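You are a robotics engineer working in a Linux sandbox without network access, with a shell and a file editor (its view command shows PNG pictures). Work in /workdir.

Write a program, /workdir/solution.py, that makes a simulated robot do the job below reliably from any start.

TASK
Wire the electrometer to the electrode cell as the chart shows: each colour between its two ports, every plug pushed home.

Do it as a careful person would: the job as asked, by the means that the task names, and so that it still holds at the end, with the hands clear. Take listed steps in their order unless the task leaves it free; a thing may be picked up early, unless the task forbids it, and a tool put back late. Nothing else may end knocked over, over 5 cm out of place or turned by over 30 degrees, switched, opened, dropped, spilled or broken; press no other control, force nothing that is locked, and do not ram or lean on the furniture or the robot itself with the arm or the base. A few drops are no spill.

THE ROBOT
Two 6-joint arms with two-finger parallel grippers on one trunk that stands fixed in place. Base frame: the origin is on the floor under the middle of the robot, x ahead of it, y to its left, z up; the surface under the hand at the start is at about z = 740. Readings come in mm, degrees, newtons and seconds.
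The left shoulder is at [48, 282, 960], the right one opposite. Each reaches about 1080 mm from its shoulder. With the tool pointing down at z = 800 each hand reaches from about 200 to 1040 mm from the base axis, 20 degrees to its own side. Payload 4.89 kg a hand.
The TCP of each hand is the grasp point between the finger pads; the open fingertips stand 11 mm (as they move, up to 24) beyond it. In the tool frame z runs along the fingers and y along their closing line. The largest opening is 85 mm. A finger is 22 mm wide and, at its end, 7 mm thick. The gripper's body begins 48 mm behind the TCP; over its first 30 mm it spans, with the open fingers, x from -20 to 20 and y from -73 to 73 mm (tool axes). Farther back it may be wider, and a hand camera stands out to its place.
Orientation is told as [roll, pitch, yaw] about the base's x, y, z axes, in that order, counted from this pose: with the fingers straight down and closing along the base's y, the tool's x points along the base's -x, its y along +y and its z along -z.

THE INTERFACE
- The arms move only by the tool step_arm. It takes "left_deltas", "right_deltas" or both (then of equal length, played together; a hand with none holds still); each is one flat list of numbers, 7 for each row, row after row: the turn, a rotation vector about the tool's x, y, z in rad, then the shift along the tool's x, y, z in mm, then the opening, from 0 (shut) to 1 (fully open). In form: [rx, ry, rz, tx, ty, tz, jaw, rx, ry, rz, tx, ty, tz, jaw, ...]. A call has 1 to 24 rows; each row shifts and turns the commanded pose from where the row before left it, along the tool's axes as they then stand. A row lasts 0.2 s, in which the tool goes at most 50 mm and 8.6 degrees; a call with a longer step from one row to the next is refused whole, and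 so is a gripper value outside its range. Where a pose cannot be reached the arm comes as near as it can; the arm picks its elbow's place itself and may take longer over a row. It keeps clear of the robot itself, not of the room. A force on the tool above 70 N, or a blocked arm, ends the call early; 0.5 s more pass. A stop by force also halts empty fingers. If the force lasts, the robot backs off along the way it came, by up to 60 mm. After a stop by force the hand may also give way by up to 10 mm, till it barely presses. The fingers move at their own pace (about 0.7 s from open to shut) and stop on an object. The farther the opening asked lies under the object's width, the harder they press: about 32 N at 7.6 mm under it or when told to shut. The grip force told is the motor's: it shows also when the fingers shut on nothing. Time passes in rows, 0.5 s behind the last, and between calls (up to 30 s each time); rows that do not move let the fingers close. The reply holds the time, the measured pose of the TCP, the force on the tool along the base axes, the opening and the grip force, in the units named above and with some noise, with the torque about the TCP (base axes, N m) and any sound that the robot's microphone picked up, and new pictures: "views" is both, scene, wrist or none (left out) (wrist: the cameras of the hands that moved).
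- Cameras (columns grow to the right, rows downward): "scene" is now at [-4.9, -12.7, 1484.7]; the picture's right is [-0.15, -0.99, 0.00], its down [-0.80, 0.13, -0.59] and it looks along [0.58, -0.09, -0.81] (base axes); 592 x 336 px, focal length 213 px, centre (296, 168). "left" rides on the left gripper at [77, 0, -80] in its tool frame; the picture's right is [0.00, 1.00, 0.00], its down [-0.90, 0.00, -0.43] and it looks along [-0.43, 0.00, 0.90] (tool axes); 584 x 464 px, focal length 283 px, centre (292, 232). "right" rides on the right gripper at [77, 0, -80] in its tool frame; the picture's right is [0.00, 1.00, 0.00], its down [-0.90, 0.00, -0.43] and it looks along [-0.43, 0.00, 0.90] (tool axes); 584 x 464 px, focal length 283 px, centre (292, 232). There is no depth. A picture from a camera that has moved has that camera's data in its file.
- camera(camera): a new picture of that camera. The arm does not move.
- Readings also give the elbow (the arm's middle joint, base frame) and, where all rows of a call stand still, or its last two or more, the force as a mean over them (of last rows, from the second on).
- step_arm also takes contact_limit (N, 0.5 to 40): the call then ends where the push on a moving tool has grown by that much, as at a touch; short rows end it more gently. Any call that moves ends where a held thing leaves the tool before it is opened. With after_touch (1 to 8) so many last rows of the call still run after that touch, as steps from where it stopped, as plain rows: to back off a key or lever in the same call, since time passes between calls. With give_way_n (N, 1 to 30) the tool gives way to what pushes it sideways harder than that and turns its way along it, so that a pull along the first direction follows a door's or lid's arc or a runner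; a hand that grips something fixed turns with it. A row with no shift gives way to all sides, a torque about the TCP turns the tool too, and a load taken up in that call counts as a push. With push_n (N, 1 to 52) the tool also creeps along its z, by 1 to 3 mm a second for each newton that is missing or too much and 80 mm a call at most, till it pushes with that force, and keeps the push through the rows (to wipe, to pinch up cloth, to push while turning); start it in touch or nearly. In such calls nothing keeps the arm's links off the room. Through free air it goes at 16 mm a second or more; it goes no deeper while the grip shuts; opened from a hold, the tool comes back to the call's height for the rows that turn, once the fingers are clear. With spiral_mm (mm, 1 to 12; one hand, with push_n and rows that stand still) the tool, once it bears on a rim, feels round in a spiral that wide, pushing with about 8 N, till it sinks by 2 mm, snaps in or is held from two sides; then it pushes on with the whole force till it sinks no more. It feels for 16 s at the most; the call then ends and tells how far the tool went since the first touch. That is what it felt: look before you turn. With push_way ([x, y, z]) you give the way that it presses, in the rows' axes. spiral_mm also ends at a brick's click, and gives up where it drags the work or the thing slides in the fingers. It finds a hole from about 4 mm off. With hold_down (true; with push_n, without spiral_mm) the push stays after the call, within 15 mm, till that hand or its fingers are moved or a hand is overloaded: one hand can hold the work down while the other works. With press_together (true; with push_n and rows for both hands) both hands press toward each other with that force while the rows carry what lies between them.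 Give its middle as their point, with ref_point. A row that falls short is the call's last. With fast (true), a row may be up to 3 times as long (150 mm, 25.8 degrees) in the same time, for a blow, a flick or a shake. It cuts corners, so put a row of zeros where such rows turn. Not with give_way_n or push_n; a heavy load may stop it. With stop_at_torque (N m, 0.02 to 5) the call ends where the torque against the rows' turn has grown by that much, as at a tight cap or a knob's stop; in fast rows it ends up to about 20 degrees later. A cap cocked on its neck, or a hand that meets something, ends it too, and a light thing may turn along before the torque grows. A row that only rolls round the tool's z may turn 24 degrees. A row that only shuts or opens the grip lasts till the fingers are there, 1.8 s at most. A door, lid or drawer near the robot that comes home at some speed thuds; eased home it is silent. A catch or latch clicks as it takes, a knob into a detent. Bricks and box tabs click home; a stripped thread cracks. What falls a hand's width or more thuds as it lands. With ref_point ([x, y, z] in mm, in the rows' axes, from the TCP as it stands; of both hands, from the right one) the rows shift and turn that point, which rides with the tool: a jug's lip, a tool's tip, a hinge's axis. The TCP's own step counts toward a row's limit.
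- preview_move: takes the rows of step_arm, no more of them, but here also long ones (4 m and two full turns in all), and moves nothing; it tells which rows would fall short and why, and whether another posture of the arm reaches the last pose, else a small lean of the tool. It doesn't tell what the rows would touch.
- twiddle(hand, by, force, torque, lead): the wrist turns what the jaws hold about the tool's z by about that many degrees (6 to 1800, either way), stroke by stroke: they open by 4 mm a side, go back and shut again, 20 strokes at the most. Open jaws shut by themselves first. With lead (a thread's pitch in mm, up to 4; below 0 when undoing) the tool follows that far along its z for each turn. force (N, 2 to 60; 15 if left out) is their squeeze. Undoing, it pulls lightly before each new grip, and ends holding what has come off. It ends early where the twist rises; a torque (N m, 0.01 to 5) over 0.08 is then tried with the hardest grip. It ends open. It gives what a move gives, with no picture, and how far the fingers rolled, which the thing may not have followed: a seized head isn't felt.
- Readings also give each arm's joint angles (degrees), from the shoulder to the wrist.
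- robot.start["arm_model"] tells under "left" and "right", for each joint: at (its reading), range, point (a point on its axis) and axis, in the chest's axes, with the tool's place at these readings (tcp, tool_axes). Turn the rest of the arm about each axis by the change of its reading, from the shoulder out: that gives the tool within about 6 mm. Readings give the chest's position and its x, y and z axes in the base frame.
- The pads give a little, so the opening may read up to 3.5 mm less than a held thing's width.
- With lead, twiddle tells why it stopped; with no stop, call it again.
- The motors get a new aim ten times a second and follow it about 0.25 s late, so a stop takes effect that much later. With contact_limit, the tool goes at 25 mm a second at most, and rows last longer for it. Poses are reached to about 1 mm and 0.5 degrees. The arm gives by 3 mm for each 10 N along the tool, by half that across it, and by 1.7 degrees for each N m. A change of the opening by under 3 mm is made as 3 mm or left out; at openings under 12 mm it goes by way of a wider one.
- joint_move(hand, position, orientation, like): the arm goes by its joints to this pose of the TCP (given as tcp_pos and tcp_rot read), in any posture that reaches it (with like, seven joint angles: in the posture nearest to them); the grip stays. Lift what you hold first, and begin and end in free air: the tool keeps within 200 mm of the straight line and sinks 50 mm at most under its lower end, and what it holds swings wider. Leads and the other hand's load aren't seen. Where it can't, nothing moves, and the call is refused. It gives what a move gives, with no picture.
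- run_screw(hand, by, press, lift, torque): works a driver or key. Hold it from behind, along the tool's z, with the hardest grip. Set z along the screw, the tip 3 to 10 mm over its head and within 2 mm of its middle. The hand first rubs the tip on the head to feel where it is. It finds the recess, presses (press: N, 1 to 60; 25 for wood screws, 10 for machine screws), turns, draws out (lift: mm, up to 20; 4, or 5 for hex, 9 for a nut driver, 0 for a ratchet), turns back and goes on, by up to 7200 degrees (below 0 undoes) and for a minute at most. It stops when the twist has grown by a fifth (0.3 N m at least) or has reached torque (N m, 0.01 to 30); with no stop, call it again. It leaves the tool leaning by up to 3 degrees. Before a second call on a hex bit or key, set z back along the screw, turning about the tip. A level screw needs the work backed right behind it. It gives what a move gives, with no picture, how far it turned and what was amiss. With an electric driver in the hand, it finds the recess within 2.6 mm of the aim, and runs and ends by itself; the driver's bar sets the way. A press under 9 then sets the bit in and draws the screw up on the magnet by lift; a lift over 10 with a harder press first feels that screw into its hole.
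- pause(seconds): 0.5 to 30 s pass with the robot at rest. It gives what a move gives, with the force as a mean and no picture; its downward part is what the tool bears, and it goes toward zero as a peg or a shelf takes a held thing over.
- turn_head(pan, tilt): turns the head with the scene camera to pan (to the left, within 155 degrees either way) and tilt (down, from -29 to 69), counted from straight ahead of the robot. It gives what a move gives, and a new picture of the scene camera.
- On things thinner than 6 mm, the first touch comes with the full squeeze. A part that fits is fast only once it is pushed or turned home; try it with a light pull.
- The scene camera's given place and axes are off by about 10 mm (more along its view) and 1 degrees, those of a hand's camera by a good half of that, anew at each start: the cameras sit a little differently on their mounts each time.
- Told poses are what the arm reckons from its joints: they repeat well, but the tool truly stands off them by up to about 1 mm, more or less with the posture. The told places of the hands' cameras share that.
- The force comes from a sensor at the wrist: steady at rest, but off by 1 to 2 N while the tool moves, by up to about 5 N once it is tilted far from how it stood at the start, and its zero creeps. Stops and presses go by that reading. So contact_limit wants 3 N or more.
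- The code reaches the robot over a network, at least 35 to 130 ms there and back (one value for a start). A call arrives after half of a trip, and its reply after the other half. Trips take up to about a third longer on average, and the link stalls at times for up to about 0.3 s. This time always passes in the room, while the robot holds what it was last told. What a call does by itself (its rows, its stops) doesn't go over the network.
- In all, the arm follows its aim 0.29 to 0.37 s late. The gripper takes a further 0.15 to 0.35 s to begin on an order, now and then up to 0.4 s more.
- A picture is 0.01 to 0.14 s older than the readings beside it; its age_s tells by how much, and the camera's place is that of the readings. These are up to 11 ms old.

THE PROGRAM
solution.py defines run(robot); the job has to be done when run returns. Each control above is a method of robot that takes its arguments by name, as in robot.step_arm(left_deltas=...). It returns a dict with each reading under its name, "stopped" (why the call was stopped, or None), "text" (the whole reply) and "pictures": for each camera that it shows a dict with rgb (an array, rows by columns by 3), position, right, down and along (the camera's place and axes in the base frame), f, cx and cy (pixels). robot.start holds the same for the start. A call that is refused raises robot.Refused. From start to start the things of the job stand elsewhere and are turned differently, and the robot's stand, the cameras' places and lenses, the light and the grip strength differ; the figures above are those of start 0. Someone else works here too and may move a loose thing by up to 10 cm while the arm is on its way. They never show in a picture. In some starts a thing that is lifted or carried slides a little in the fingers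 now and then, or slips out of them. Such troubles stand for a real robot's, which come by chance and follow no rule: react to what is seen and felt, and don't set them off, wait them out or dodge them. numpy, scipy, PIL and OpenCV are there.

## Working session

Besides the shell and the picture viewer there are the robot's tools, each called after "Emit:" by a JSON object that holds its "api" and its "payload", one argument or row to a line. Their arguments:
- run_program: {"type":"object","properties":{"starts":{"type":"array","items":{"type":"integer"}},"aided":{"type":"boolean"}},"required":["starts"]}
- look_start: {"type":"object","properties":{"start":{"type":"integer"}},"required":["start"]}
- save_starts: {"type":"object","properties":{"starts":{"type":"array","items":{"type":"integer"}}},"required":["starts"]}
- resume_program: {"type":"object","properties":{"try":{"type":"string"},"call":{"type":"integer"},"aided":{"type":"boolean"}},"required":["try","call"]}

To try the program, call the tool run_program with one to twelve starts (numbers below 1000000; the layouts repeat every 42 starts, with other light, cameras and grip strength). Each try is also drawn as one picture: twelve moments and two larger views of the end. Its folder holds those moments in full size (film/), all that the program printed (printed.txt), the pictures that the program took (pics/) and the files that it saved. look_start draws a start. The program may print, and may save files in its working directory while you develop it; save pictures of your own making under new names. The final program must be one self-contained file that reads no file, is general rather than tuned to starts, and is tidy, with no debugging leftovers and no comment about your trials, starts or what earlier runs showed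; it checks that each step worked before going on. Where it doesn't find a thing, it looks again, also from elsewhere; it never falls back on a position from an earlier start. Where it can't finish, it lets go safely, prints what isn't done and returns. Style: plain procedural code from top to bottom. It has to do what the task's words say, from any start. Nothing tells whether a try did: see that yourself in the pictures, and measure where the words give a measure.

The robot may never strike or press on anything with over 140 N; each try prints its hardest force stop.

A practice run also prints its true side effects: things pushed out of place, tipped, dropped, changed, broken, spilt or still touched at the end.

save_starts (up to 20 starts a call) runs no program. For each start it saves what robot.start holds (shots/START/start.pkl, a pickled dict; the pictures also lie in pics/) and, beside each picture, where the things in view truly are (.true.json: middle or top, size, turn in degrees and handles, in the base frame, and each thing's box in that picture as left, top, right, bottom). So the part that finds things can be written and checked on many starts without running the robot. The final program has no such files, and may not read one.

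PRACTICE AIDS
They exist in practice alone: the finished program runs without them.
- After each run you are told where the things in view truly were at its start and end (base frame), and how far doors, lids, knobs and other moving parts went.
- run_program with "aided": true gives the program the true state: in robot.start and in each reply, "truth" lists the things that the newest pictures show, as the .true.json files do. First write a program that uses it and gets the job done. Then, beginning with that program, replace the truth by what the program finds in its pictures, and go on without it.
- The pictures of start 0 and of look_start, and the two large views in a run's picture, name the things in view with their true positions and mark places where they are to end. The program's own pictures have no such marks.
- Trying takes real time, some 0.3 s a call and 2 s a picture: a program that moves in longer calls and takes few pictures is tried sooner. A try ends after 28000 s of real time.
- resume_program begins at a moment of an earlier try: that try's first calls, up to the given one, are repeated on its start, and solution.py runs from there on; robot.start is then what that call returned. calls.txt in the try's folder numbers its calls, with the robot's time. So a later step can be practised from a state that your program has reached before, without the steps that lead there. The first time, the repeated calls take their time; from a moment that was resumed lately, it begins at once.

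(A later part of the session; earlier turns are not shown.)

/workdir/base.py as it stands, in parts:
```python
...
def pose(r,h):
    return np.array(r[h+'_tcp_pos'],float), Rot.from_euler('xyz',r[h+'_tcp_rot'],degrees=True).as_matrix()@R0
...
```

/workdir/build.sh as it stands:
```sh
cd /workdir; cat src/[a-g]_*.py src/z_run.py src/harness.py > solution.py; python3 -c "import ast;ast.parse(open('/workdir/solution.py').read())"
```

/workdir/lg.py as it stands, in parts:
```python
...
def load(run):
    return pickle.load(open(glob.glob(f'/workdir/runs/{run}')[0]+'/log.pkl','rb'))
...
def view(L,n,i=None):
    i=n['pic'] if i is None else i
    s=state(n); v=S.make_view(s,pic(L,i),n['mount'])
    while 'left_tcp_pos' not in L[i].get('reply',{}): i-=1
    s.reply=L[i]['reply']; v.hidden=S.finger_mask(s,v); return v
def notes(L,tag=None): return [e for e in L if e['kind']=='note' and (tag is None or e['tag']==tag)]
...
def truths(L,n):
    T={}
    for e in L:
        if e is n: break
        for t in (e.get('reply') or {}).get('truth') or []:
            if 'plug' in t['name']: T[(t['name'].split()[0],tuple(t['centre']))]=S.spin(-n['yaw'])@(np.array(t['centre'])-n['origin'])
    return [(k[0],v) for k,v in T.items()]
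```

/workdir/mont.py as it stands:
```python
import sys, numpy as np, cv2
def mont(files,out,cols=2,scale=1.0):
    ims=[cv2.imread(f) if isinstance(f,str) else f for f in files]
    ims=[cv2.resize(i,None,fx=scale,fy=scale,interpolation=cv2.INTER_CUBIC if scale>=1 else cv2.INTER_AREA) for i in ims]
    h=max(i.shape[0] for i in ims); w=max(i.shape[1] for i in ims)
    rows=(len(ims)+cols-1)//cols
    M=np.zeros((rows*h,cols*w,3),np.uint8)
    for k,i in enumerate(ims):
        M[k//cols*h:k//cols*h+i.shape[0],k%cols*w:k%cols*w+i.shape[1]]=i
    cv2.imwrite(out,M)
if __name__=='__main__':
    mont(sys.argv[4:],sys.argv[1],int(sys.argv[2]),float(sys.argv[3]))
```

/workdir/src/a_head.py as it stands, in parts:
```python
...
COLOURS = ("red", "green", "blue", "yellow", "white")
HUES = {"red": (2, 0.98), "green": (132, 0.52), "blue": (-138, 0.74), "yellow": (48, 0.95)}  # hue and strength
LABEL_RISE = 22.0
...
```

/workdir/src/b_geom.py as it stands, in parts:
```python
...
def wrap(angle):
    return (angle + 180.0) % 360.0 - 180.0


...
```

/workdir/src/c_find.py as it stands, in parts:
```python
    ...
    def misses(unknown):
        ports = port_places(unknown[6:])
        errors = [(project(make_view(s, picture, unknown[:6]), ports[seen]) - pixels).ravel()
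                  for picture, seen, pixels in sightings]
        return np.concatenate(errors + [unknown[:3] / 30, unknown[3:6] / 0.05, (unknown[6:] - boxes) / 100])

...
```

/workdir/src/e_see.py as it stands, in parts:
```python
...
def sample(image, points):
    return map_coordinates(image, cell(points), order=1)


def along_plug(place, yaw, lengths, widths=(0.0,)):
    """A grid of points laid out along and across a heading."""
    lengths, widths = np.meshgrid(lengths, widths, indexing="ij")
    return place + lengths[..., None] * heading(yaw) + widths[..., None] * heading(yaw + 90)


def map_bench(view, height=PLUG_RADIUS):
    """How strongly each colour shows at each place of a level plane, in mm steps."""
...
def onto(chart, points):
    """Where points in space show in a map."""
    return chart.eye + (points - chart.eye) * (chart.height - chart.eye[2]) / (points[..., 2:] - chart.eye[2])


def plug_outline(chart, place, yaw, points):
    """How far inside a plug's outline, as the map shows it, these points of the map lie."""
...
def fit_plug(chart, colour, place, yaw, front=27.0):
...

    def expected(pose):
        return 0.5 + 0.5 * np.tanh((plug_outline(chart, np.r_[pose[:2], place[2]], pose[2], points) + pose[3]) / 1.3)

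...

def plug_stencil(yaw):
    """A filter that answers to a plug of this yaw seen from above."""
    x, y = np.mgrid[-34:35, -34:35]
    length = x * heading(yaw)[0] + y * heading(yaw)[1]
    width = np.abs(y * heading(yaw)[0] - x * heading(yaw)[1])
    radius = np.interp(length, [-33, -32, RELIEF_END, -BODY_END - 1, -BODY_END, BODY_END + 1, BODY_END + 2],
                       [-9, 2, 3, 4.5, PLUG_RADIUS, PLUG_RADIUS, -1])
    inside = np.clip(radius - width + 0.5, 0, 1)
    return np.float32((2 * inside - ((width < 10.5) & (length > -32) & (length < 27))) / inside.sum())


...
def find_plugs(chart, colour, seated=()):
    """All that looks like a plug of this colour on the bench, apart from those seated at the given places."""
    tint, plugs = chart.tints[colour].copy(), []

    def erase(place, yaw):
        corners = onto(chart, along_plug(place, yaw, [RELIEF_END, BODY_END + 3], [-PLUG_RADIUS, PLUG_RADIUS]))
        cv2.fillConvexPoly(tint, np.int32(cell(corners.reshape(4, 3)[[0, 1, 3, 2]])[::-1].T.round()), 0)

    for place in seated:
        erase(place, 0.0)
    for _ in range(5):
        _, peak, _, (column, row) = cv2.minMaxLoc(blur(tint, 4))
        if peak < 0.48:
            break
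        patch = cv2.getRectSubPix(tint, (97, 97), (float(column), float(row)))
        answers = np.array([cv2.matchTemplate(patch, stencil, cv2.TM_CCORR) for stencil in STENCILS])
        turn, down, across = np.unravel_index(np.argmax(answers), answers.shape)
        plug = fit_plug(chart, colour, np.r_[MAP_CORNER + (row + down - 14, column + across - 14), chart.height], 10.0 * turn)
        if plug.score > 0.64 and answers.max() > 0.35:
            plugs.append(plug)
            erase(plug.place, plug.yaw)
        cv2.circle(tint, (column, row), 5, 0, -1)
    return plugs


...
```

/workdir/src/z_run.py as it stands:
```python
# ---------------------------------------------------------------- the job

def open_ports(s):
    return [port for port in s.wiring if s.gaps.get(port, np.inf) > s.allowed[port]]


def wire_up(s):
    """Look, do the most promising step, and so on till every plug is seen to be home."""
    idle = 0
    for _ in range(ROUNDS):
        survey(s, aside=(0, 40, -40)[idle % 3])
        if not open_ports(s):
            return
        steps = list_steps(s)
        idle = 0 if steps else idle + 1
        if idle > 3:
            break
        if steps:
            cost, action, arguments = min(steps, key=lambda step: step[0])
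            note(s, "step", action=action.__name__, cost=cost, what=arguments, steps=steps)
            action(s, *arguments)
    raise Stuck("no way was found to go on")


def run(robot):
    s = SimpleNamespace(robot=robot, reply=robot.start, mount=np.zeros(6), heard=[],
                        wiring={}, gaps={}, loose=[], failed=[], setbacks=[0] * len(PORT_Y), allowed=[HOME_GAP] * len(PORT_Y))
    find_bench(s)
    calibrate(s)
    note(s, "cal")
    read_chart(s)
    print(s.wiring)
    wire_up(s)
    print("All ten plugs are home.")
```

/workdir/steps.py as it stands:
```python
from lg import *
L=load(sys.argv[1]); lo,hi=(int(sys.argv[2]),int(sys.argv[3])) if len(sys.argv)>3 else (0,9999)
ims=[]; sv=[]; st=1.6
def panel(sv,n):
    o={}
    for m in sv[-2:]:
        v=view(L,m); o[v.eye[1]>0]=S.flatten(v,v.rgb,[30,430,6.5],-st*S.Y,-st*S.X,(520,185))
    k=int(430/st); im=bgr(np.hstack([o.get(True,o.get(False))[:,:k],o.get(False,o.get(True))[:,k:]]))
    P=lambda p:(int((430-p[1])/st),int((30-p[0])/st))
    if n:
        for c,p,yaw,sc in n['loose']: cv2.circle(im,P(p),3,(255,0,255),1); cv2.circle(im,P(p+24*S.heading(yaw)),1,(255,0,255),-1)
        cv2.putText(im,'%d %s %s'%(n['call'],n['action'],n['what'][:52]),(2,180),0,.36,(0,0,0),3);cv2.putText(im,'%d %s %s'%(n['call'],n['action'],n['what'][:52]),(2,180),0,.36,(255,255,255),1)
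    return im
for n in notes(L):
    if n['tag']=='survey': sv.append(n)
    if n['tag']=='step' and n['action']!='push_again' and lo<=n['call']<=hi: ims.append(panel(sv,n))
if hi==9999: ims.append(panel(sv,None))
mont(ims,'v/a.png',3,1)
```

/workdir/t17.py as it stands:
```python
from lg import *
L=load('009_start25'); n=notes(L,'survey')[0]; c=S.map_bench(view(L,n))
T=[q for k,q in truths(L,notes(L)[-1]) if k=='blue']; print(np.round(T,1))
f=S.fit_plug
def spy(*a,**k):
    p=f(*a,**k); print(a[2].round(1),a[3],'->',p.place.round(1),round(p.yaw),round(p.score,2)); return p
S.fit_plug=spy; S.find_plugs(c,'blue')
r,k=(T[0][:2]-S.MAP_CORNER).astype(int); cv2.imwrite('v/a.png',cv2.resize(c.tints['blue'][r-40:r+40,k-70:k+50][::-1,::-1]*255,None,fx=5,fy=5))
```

View /workdir/v/a.png

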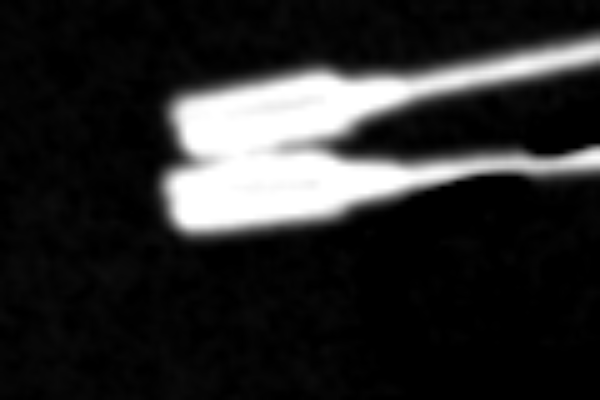

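```bash
cd /workdir && cat > ed.py <<'E'
def sub(p,a,b):
    t=open(p).read(); assert a in t,(p,a); open(p,'w').write(t.replace(a,b,1))
def between(p,a,b,new):
    t=open(p).read(); i=t.index(a); j=t.index(b,i) if b else len(t); open(p,'w').write(t[:i]+new+t[j:])
H='src/a_head.py'; G='src/b_geom.py'; C='src/c_find.py'; D='src/d_chart.py'; E='src/e_see.py'; F='src/f_plan.py'; A='src/g_act.py'; R='src/z_run.py'
E
python3 - <<'E'
from ed import *
between(E,'    def expected(pose):','def plug_stencil','''    def misses(pose):
        depth = plug_outline(chart, np.r_[pose[:2], place[2]], pose[2], points) + np.tanh(pose[3])
        lack = 0.5 + 0.5 * np.tanh(depth / 1.3) - shown
        return np.r_[lack * np.where(lack > 0, 1, 0.5), pose[3]]

    for _ in range(2):
        points = onto(chart, along_plug(plug.place, plug.yaw, np.arange(-27.0, front), np.arange(-13.0, 14))).reshape(-1, 3)
        depth = plug_outline(chart, plug.place, plug.yaw, points)
        clear = sample(chart.seen, points) & (sum(sample(tint, points) for tint in others) < 0.4)
        if np.mean(clear[depth > 0]) < 0.5 or np.mean(sample(chart.seen, points)[depth > 0]) < 0.8:
            return plug
        points = points[clear & (depth > -4.5)]
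        shown = sample(chart.tints[colour], points)
        fit = least_squares(misses, np.r_[plug.place[:2], plug.yaw, 0], x_scale=[1, 1, 3, 1], ftol=1e-3, max_nfev=12)
        plug.place, plug.yaw = np.r_[fit.x[:2], place[2]], wrap(fit.x[2])
    depth = plug_outline(chart, plug.place, plug.yaw, points)
    rim, around = (depth > 0.8) & (depth < 3), depth < -1.5
    plug.score = shown @ rim / max(rim.sum(), 1) - 0.6 * shown @ around / max(around.sum(), 1)
    return plug


''')
sub(E,"plug.score > 0.64 and","plug.score > 0.6 and")
sub(E,"cv2.circle(tint, (column, row), 5, 0, -1)","cv2.circle(tint, (column, row), 7, 0, -1)")
E
sh build.sh; python3 t17.py 2>/dev/null; python3 t13.py > v/t13.txt; grep -E "^   s" v/t13.txt | tr ' ' '\n' | grep -E "^[rgbyw]0\.[5-7]" | tr '\n' ' '; echo;  grep -E "^   s" v/t13.txt | sed -n 3,8p;  python3 t16.py 010_start3 5
```

```text
[[-132.7  317.     5.8]
 [-117.8  316.3    5.8]]
[-133.   315.     6.5] 100.0 -> [-131.5  314.     6.5] 96 0.78
[-116.   314.     6.5] 100.0 -> [-117.8  312.6    6.5] 105 0.68
y0.77(2.0,1.3) w0.76(-0.2,0.6) w0.72(4.9,2.5) y0.75(3.8,-0.7) w0.73(0.2,2.3) w0.66(0.1,1.6) b0.78(0.3,-0.4) y0.78(0.1,0.2) w0.74(5.8,1.7) w0.73(6.2,1.2) r0.78(4.0,0.9) y0.79(3.6,0.1) y0.67(3.4,0.1) w0.74(-1.0,2.1) w0.66(-0.3,1.3) w0.68(5.1,2.2) w0.66(7.4,2.1) y0.79(3.2,-0.0) y0.71(3.6,-0.1) w0.76(-0.4,1.6) w0.64(-0.3,2.1) w0.78(-0.7,0.7) w0.77(-0.4,0.2) w0.68(5.1,1.3) r0.79(3.1,-0.2) y0.61(1.3,0.9) y0.68(0.6,-1.1) w0.76(-1.1,1.0) w0.77(0.8,3.9) y0.63(3.6,-0.5) w0.76(-1.6,2.4) b0.78(0.2,0.9) b0.68(0.6,-1.0) w0.73(7.9,2.0) y0.70(1.7,-0.6) w0.77(-0.9,3.1) w0.60(-0.7,2.9) w0.70(0.6,3.2) y0.78(3.9,-1.1) w0.78(-1.6,1.2) y0.79(0.7,0.6) w0.73(4.6,0.5) w0.68(5.9,0.4) y0.61(3.9,1.1) w0.77(-1.7,1.0) w0.66(-1.5,1.0) 
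   s r0.93(-1.3,-1.2) r0.93(-1.3,-0.9) b0.87(1.9,1.0) b0.88(1.9,1.3) y0.92(-1.8,-0.8) y0.81(-1.7,-0.4) w0.72(4.9,2.5)
   s g0.94(0.8,0.2) g0.92(0.6,0.8) y0.75(3.8,-0.7) w0.73(0.2,2.3) w0.66(0.1,1.6)
   s r0.89(0.1,0.6) r0.92(0.6,0.4) g0.87(2.2,-0.5) b0.85(0.9,-0.0) b0.78(0.3,-0.4) y0.84(0.6,0.2) y0.78(0.1,0.2) w0.74(5.8,1.7) w0.73(6.2,1.2)
   s r0.85(5.6,0.6) r0.78(4.0,0.9) g0.93(0.6,-0.9) g0.91(0.9,-0.6) y0.79(3.6,0.1) y0.67(3.4,0.1) w0.74(-1.0,2.1) w0.66(-0.3,1.3)
   s r0.94(0.1,0.2) r0.95(-0.1,-0.1) g0.93(3.4,0.1) g0.90(3.5,-0.1) b0.90(0.3,0.6) b0.90(0.9,0.1) y0.90(-0.2,-0.1) y0.84(0.4,-0.4) w0.68(5.1,2.2) w0.66(7.4,2.1)
   s g0.93(1.0,-0.2) g0.94(0.9,0.0) y0.79(3.2,-0.0) y0.71(3.6,-0.1) w0.76(-0.4,1.6) w0.64(-0.3,2.1)
(2, np.False_) -1.2/0.99 -0.8/0.99 -1.0/0.99 -1.0/0.99
(3, np.False_) -1.2/1.00 -1.2/0.99 -0.6/1.00
(4, np.False_) -0.8/0.99
(6, np.False_) -0.8/0.99
(7, np.False_) -1.0/0.99 -1.0/0.99 -1.1/0.99 -1.2/0.99 -0.8/0.99
(9, np.False_) -1.2/0.97 -1.5/0.97 -1.7/0.97 -1.4/0.97 -1.5/0.98 -1.7/0.97
(9, np.True_) -2.3/0.99 -1.7/0.97 -2.6/0.99 -1.9/0.97 -2.9/0.99 -2.6/0.99
15 white [0.9 0.3] 0.67; 95 white [0.6 0.4] 0.83; 104 yellow [-0.5  0.3] 0.97; 115 yellow [-1.7 -2.6] 0.71; 131 blue [0.2 0.7] 0.96; 144 yellow [ 0.4 -0.8] 0.97; 150 yellow [ 0.3 -0.8] 0.97; 156 white [ 1.7 -0.2] 0.65; 169 yellow [ 0.5 -0.8] 0.98; 176 yellow [-0.  -0.6] 0.97; 190 blue [0.4 0.9] 0.94; 219 green [ 0.7 -0.2] 0.97; 274 green [ 0.7 -0.1] 0.95; 343 red [-0.5  0. ] 0.98; 360 red [-0.1 -0. ] 0.97; 
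```

```bash
cd /workdir && python3 - <<'E'
from ed import *
sub(E,"    rim, around = (depth > 0.8) & (depth < 3), depth < -1.5\n","""    shaded = 1.2 if colour == "white" else 0.0
    rim, around = (depth > 0.8 + shaded) & (depth < 3 + shaded), depth < -1.5
""")
sub(E,"plug.score > 0.6 and","plug.score > 0.55 and")
E
sh build.sh; cat > t18.py <<'E'
from lg import *
f=S.fit_plug; R=[]
def spy(*a,**k):
    p=f(*a,**k); R.append(p); return p
S.fit_plug=spy; good=[]; bad=[]
for r in sorted(glob.glob('runs/00[89]_*')):
    L=load(r[5:]); T=truths(L,notes(L)[-1])
    for n in notes(L,'survey')+notes(L,'close'):
        c=S.map_bench(view(L,n)); R=[]
        for col in S.COLOURS: S.find_plugs(c,col)
        for p in R:
            e=min([np.linalg.norm((q-p.place)[:2]) for k,q in T if k==p.colour]+[999])
            (good if e<12 else bad).append((round(float(p.score),2),p.colour[0],r[14:],int(e)))
print([g for g in sorted(good) if g[0]>0][:15]); print(sorted(bad)[-12:])
E
python3 t18.py
```

```text
[(0.3, 'g', '9', 10), (0.46, 'y', '9', 6), (0.47, 'y', '9', 6), (0.55, 'y', '7', 6), (0.61, 'y', '20', 4), (0.61, 'y', '9', 6), (0.62, 'y', '9', 6), (0.63, 'y', '23', 6), (0.66, 'b', '9', 10), (0.67, 'y', '8', 6), (0.68, 'b', '25', 3), (0.68, 'y', '20', 3), (0.7, 'y', '25', 4), (0.71, 'y', '13', 6), (0.75, 'y', '7', 6)]
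[(0.34, 'w', '8', 45), (0.34, 'w', '8', 311), (0.34, 'y', '3', 46), (0.34, 'y', '3', 46), (0.35, 'w', '25', 61), (0.35, 'y', '13', 44), (0.35, 'y', '8', 45), (0.37, 'w', '25', 100), (0.38, 'y', '14', 172), (0.38, 'y', '9', 12), (0.55, 'y', '13', 17), (0.58, 'w', '3', 535)]
```

```bash
cd /workdir && sed -i 's/"yellow": (48, 0.95)/"yellow": (48, 0.88)/' src/a_head.py && sh build.sh
```

```text
(no output)
```

Emit:
{"api": "run_program", "payload": {
  "starts": [27,25,20],
  "aided": true
}}

```text
start 27: the program ran to its end; ended at 1014 s after 350 calls; force stops 0; side effects: none; picture: runs/011_start27/film.png
truly, at the start (base frame, mm): red test lead middle [279.0, 683.0, 743.0]; red plug middle [318.0, 526.0, 746.0], turned -2.0 degrees; red plug middle [283.0, 521.0, 746.0], turned -162.0 degrees; white test lead middle [457.0, 143.0, 743.0]; white plug middle [416.0, 300.0, 746.0], turned -178.0 degrees; white plug middle [452.0, 305.0, 746.0], turned 48.0 degrees; blue test lead middle [357.0, 558.0, 743.0]; blue plug middle [354.0, 720.0, 746.0], turned 154.0 degrees; blue plug middle [390.0, 717.0, 746.0], turned -2.0 degrees; green test lead middle [255.0, 247.0, 733.0]; green plug middle [284.0, 405.0, 746.0], turned -19.0 degrees; green plug middle [318.0, 393.0, 746.0], turned -19.0 degrees; yellow test lead middle [421.0, 583.0, 743.0]; yellow plug middle [452.0, 424.0, 746.0], turned -150.0 degrees; yellow plug middle [416.0, 422.0, 746.0], turned -165.0 degrees; air filter middle [380.0, 903.0, 760.0], turned -90.0 degrees
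truly, at the end (base frame, mm): red test lead middle [386.0, 366.0, 762.0]; red plug middle [476.0, 550.0, 778.0], turned 90.0 degrees; red plug middle [477.0, 194.0, 778.0], turned -90.0 degrees; white test lead middle [375.0, 266.0, 774.0]; white plug middle [476.0, 151.0, 778.0], turned 89.0 degrees; white plug middle [477.0, 464.0, 778.0], turned -81.0 degrees; blue test lead middle [366.0, 412.0, 760.0]; blue plug middle [477.0, 507.0, 778.0], turned 88.0 degrees; blue plug middle [477.0, 323.0, 778.0], turned -90.0 degrees; green test lead middle [379.0, 436.0, 761.0]; green plug middle [477.0, 280.0, 778.0], turned -84.0 degrees; green plug middle [477.0, 593.0, 778.0], turned -90.0 degrees; yellow test lead middle [374.0, 380.0, 755.0]; yellow plug middle [477.0, 421.0, 778.0], turned 90.0 degrees; yellow plug middle [476.0, 237.0, 778.0], turned -85.0 degrees; dial thermometer middle [466.0, 799.0, 791.0], turned -90.0 degrees
{1: 'red', 3: 'white', 2: 'blue', 0: 'green', 4: 'yellow', 8: 'red', 9: 'white', 5: 'blue', 6: 'green', 7: 'yellow'}
All ten plugs are home.
real 2471 cpu 181

start 25: the program ran to its end; ended at 871 s after 334 calls; force stops 0; side effects: none; picture: runs/011_start25/film.png
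truly, at the start (base frame, mm): red test lead middle [762.0, 274.0, 743.0]; red plug middle [667.0, 143.0, 746.0], turned -54.0 degrees; red plug middle [641.0, 167.0, 746.0], turned 152.0 degrees; white test lead middle [546.0, -150.0, 743.0]; white plug middle [639.0, -27.0, 746.0], turned 148.0 degrees; white plug middle [670.0, -44.0, 746.0], turned -14.0 degrees; blue test lead middle [787.0, 173.0, 744.0]; blue plug middle [881.0, 305.0, 746.0], turned -31.0 degrees; blue plug middle [891.0, 294.0, 746.0], turned -33.0 degrees; green test lead middle [475.0, -5.0, 743.0]; green plug middle [608.0, 87.0, 746.0], turned 106.0 degrees; green plug middle [625.0, 55.0, 746.0], turned -22.0 degrees; yellow test lead middle [799.0, 186.0, 743.0]; yellow plug middle [755.0, 32.0, 746.0], turned 170.0 degrees; yellow plug middle [721.0, 44.0, 746.0], turned 162.0 degrees; dial thermometer middle [1035.0, 307.0, 791.0], turned -135.0 degrees
truly, at the end (base frame, mm): red test lead middle [651.0, 74.0, 761.0]; red plug middle [867.0, 122.0, 778.0], turned 42.0 degrees; red plug middle [616.0, -129.0, 778.0], turned 45.0 degrees; white test lead middle [608.0, 36.0, 761.0]; white plug middle [585.0, -160.0, 778.0], turned 46.0 degrees; white plug middle [807.0, 62.0, 778.0], turned 44.0 degrees; blue test lead middle [683.0, 99.0, 759.0]; blue plug middle [837.0, 92.0, 778.0], turned 45.0 degrees; blue plug middle [707.0, -38.0, 778.0], turned 43.0 degrees; green test lead middle [710.0, 65.0, 766.0]; green plug middle [677.0, -68.0, 778.0], turned -135.0 degrees; yellow test lead middle [626.0, 85.0, 756.0]; yellow plug middle [777.0, 31.0, 778.0], turned -136.0 degrees; yellow plug middle [646.0, -98.0, 778.0], turned -128.0 degrees
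{1: 'red', 3: 'white', 2: 'blue', 0: 'green', 4: 'yellow', 8: 'red', 9: 'white', 5: 'blue', 6: 'green', 7: 'yellow'}
All ten plugs are home.
real 2342 cpu 135

start 20: the program ran to its end; ended at 615 s after 221 calls; force stops 0; side effects: none; picture: runs/011_start20/film.png
truly, at the start (base frame, mm): red test lead middle [670.0, 229.0, 739.0]; red plug middle [597.0, 86.0, 746.0], turned -33.0 degrees; red plug middle [567.0, 105.0, 746.0], turned -32.0 degrees; white test lead middle [445.0, -189.0, 743.0]; white plug middle [548.0, -66.0, 746.0], turned 124.0 degrees; white plug middle [573.0, -92.0, 746.0], turned 9.0 degrees; blue test lead middle [710.0, 115.0, 744.0]; blue plug middle [827.0, 230.0, 746.0], turned 132.0 degrees; blue plug middle [842.0, 202.0, 746.0], turned 132.0 degrees; green test lead middle [395.0, -98.0, 743.0]; green plug middle [518.0, 7.0, 746.0], turned 114.0 degrees; green plug middle [538.0, -23.0, 746.0], turned -1.0 degrees; yellow test lead middle [704.0, 103.0, 744.0]; yellow plug middle [669.0, -54.0, 746.0], turned 162.0 degrees; yellow plug middle [650.0, -48.0, 746.0], turned 161.0 degrees
truly, at the end (base frame, mm): red test lead middle [586.0, 19.0, 758.0]; red plug middle [797.0, 52.0, 778.0], turned 45.0 degrees; red plug middle [545.0, -200.0, 778.0], turned -135.0 degrees; white test lead middle [529.0, -27.0, 756.0]; white plug middle [736.0, -9.0, 778.0], turned 28.0 degrees; white plug middle [515.0, -230.0, 778.0], turned 31.0 degrees; blue test lead middle [621.0, 65.0, 758.0]; blue plug middle [636.0, -109.0, 778.0], turned 43.0 degrees; blue plug middle [766.0, 21.0, 778.0], turned -136.0 degrees; green test lead middle [609.0, 52.0, 756.0]; green plug middle [827.0, 82.0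, 778.0], turned -115.0 degrees; green plug middle [606.0, -139.0, 778.0], turned 43.0 degrees; yellow test lead middle [567.0, 11.0, 762.0]; yellow plug middle [706.0, -39.0, 778.0], turned 45.0 degrees; yellow plug middle [576.0, -170.0, 778.0], turned 8.0 degrees; dial thermometer middle [965.0, 236.0, 791.0], turned -135.0 degrees
{1: 'red', 3: 'white', 2: 'blue', 0: 'green', 4: 'yellow', 8: 'red', 9: 'white', 5: 'blue', 6: 'green', 7: 'yellow'}
All ten plugs are home.
real 1638 cpu 87
```

```bash
cd /workdir; cat > brief.sh <<'E'
# one line per step
grep -v -E " gap | survey| inhand| chart| cal" runs/$1/notes.txt | sed -E 's/ was=.*score=/ s/; s/colour=[a-z]+//; s/pose=\[[^]]*\]//; s/action=//; s/what=//; s/slant=\[0.0, /[/; s/force=\[([-0-9.]+),[^]]*\]/F\1/; s/heard=//; s/heard: //; s/cost=([-0-9]+)\.[0-9]+/c\1/; s/cover=/cv/' | awk '{ if($3=="step"){printf "\n%s %s",$1,$2; s=4} else s=3; for(i=s;i<=NF;i++) printf " %s",$i; printf " |"}' | cut -c1-${2:-260}; echo
E
sh brief.sh 011_start27; python3 steps.py 011_start27
```

```text
14 t41 connect c-1 (green@[-173, 17]/71 grip(c1 t0 r5 l0) 0) | hover s0.96 | grip c1 cv5.34 | probe [0.0, 0.0] F-3.5 | push gap=-0.32 F-11.8 (snap) |
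24 t69 connect c18 (white@[-72, -74]/97 grip(c1 t0 r-5 l0) 9) | hover s0.87 | grip c1 cv5.34 | probe [0.0, 0.0] F-2.6 | push gap=-1.43 F-9.0 (snap) |
33 t96 connect c14 (yellow@[-74, 52]/-85 grip(c1 t8 r0 l0) 7) | hover s0.98 | grip c0 cv4.71 | probe [0.0, 0.0] F-1.2 | push gap=-1.12 F-9.4 (snap) |
42 t123 shift_plug c29 (white@[-36, -69]/98 grip(c10 t0 r-20 l0)) | hover s0.91 | grip c14 cv2.00 | lay spot=[-100.0, 15.0, 6.5] turn=90.00 |
50 t148 connect c14 (white@[-102, -1]/92 grip(c1 t8 r0 l0) 3) | hover s0.90 | grip c0 cv4.71 | probe [0.0, 0.0] F-2.0 | push gap=-1.42 F-9.4 (snap) |
59 t176 connect c31 (blue@[-136, 345]/85 grip(c2 t0 r-5 l0) 2) | hover s0.94 | grip c3 cv5.34 | probe [0.0, 0.0] F-2.3 | push gap=0.22 F-12.3 (snap) |
69 t204 connect c-2 (red@[-181, 156]/-87 grip(c15 t0 r-15 l0) 1) | hover s0.99 | grip c20 cv3.11 | probe [0.0, 0.0] F-1.6 | push gap=-1.16 F-9.1 (snap) |
78 t230 shift_plug c34 (blue@[-106, 318]/85 grip(c1 t8 r0 l0)) | hover s0.95 | grip c1 cv4.71 | lay spot=[-180.0, 300.0, 6.5] turn=84.64 |
86 t254 shift_plug c38 (blue@[-182, 301]/112 grip(c1 t8 r0 l0)) | hover s0.96 | grip c0 cv4.71 | lay spot=[-190.0, 210.0, 6.5] turn=90.00 |
95 t280 shift_plug c49 (blue@[-166, 279]/100 grip(c11 t0 r0 l4)) | hover s0.90 | grip c14 cv4.71 | lay spot=[-100.0, 285.0, 6.5] turn=90.00 |
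103 t305 shift_plug c32 (blue@[-103, 283]/78 grip(c1 t8 r0 l0)) | hover s0.94 | grip c0 cv4.71 | lay spot=[-110.0, 330.0, 6.5] turn=15.63 |
111 t328 shift_plug c39 (blue@[-112, 331]/44 grip(c1 t0 r0 l0)) | hover s0.95 | grip c1 cv6.20 | lay spot=[-100.0, 285.0, 6.5] turn=43.73 |
120 t353 shift_plug c37 (blue@[-100, 286]/43 grip(c9 t8 r0 l0)) | hover s0.93 | grip c8 cv4.71 | lay spot=[-100.0, 330.0, 6.5] turn=8.69 |
128 t375 shift_plug c35 (blue@[-100, 329]/29 grip(c7 t0 r0 l0)) | hover s0.95 | grip c6 cv4.71 | lay spot=[-100.0, 270.0, 6.5] turn=28.84 |
137 t399 shift_plug c42 (blue@[-96, 286]/33 grip(c17 t0 r0 l0)) | hover s0.95 | grip c15 cv5.34 | lay spot=[-100.0, 330.0, 6.5] turn=32.68 |
146 t423 shift_plug c51 (blue@[-99, 329]/41 grip(c23 t0 r0 l4)) | hover s0.85 | grip c23 cv2.20 | lay spot=[-140.0, 30.0, 6.5] turn=8.42 |
155 t449 connect c10 (red@[-235, 261]/77 grip(c1 t0 r0 l0) 8) | hover s0.97 | grip c1 cv6.20 | probe [0.0, 0.0] F-14.1 | probe [0.0, -3.0] F-3.6 | push gap=7.46 F-33.6 () | probe [0.0, 3.0] F-9.2 | push gap=10.05 F-37.8 () | probe [3.0, 0.0] F-0.0 | push gap=7
177 t503 shift_plug c39 (yellow@[-20, -56]/-55 grip(c19 t0 r25 l0)) | hover s0.98 |
180 t516 shift_plug c43 (blue@[-106, 41]/-84 grip(c9 t0 r0 l4)) | hover s0.78 | grip c11 cv2.20 | lay spot=[-130.0, -150.0, 6.5] turn=-50.17 |
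188 t541 connect c31 (red@[-40, -181]/-43 grip(c37 t0 r5 l0) 8) | hover s0.98 |
191 t554 connect c33 (red@[-40, -181]/-43 grip(c39 t0 r15 l0) 8) | hover s0.98 |
194 t567 shift_plug c39 (green@[-189, 207]/28 grip(c1 t0 r0 l0)) | hover s0.96 | grip c1 cv6.20 | lay spot=[-130.0, 270.0, 6.5] turn=28.22 |
203 t591 shift_plug c38 (green@[-130, 270]/32 grip(c1 t8 r0 l0)) | hover s0.95 | grip c0 cv4.71 | lay spot=[-170.0, 330.0, 6.5] turn=31.69 |
211 t614 shift_plug c38 (green@[-172, 328]/61 grip(c1 t8 r0 l0)) | hover s0.95 | grip c0 cv4.71 | lay spot=[-120.0, 285.0, 6.5] turn=61.39 |
219 t637 shift_plug c41 (green@[-120, 286]/47 grip(c3 t0 r-10 l0)) | hover s0.96 | grip c3 cv4.22 | lay spot=[-180.0, 330.0, 6.5] turn=46.12 |
228 t663 shift_plug c43 (yellow@[-22, -57]/-49 grip(c23 t0 r20 l0)) | hover s0.99 | grip c38 cv0.88 |
234 t682 pull_cord c43 (yellow [-21.9, -56.9, 6.5] grip(c2 t0 r0 l-0) 35) | cord length=15.00 | lay spot=[-130.0, -150.0, 6.5] turn=-43.95 |
243 t711 connect c3 (red@[-65, -181]/-58 grip(c6 t0 r10 l0) 8) | hover s0.95 |
246 t724 connect c12 (red@[-65, -181]/-58 grip(c15 t0 r15 l0) 8) | hover s0.95 |
249 t738 connect c22 (red@[-65, -181]/-58 grip(c25 t0 r5 l0) 8) | hover s0.97 |
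252 t752 connect c37 (green@[-181, 327]/65 grip(c9 t8 r0 l0) 6) | hover s0.95 | grip c8 cv4.71 | probe [0.0, 0.0] F-4.0 | push gap=-0.38 F-13.8 (snap) |
261 t780 connect c35 (red@[-62, -182]/-56 grip(c39 t0 r15 l0) 8) | hover s0.96 | grip c78 cv5.34 | probe [0.0, 0.0] F-12.4 | probe [0.0, -3.0] F-7.5 | push gap=5.64 F-28.9 () | probe [0.0, 3.0] F-6.3 | push gap=9.64 F-37.4 () | probe [3.0, 0.0] F-0.5 | push ga
283 t830 shift_plug c47 (blue@[-195, -70]/-52 grip(c12 t0 r0 l4)) | hover s0.92 | grip c9 cv2.20 |
290 t848 shift_plug c47 (yellow@[-127, -186]/-85 grip(c9 t0 r0 l4)) | hover s0.95 | grip c9 cv2.20 | lay spot=[-160.0, -285.0, 6.5] turn=-85.04 |
298 t873 connect c24 (blue@[-195, -70]/-53 grip(c9 t0 r-5 l0) 5) | hover s0.92 | grip c13 cv5.34 | lay spot=[-160.0, 195.0, 6.5] turn=0.00 |
307 t899 connect c33 (blue@[-159, 203]/15 grip(c1 t8 r0 l0) 5) | hover s0.93 | grip c0 cv4.71 |
314 t918 connect c43 (blue@[-160, 203]/15 grip(c11 t0 r-10 l0) 5) | hover s0.94 | grip c9 cv5.34 | probe [0.0, 0.0] F-2.4 | push gap=-0.36 F-12.7 (snap) |
324 t946 shift_plug c44 (yellow@[-156, -274]/-87 grip(c7 t8 r0 l0)) | hover s0.97 | grip c6 cv4.71 | lay spot=[-120.0, -330.0, 6.5] turn=-88.39 |
332 t969 connect c27 (yellow@[-126, -309]/-73 grip(c1 t8 r0 l0) 4) | hover s0.98 | grip c0 cv4.71 | probe [0.0, 0.0] F-1.8 | push gap=-1.56 F-9.9 (snap) |
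341 t993 connect c23 (red@[-73, -181]/-44 grip(c25 t0 r5 l0) 8) | hover s0.97 | grip c43 cv5.34 | probe [0.0, 0.0] F-3.0 | push gap=-0.75 F-10.0 (snap) |
```

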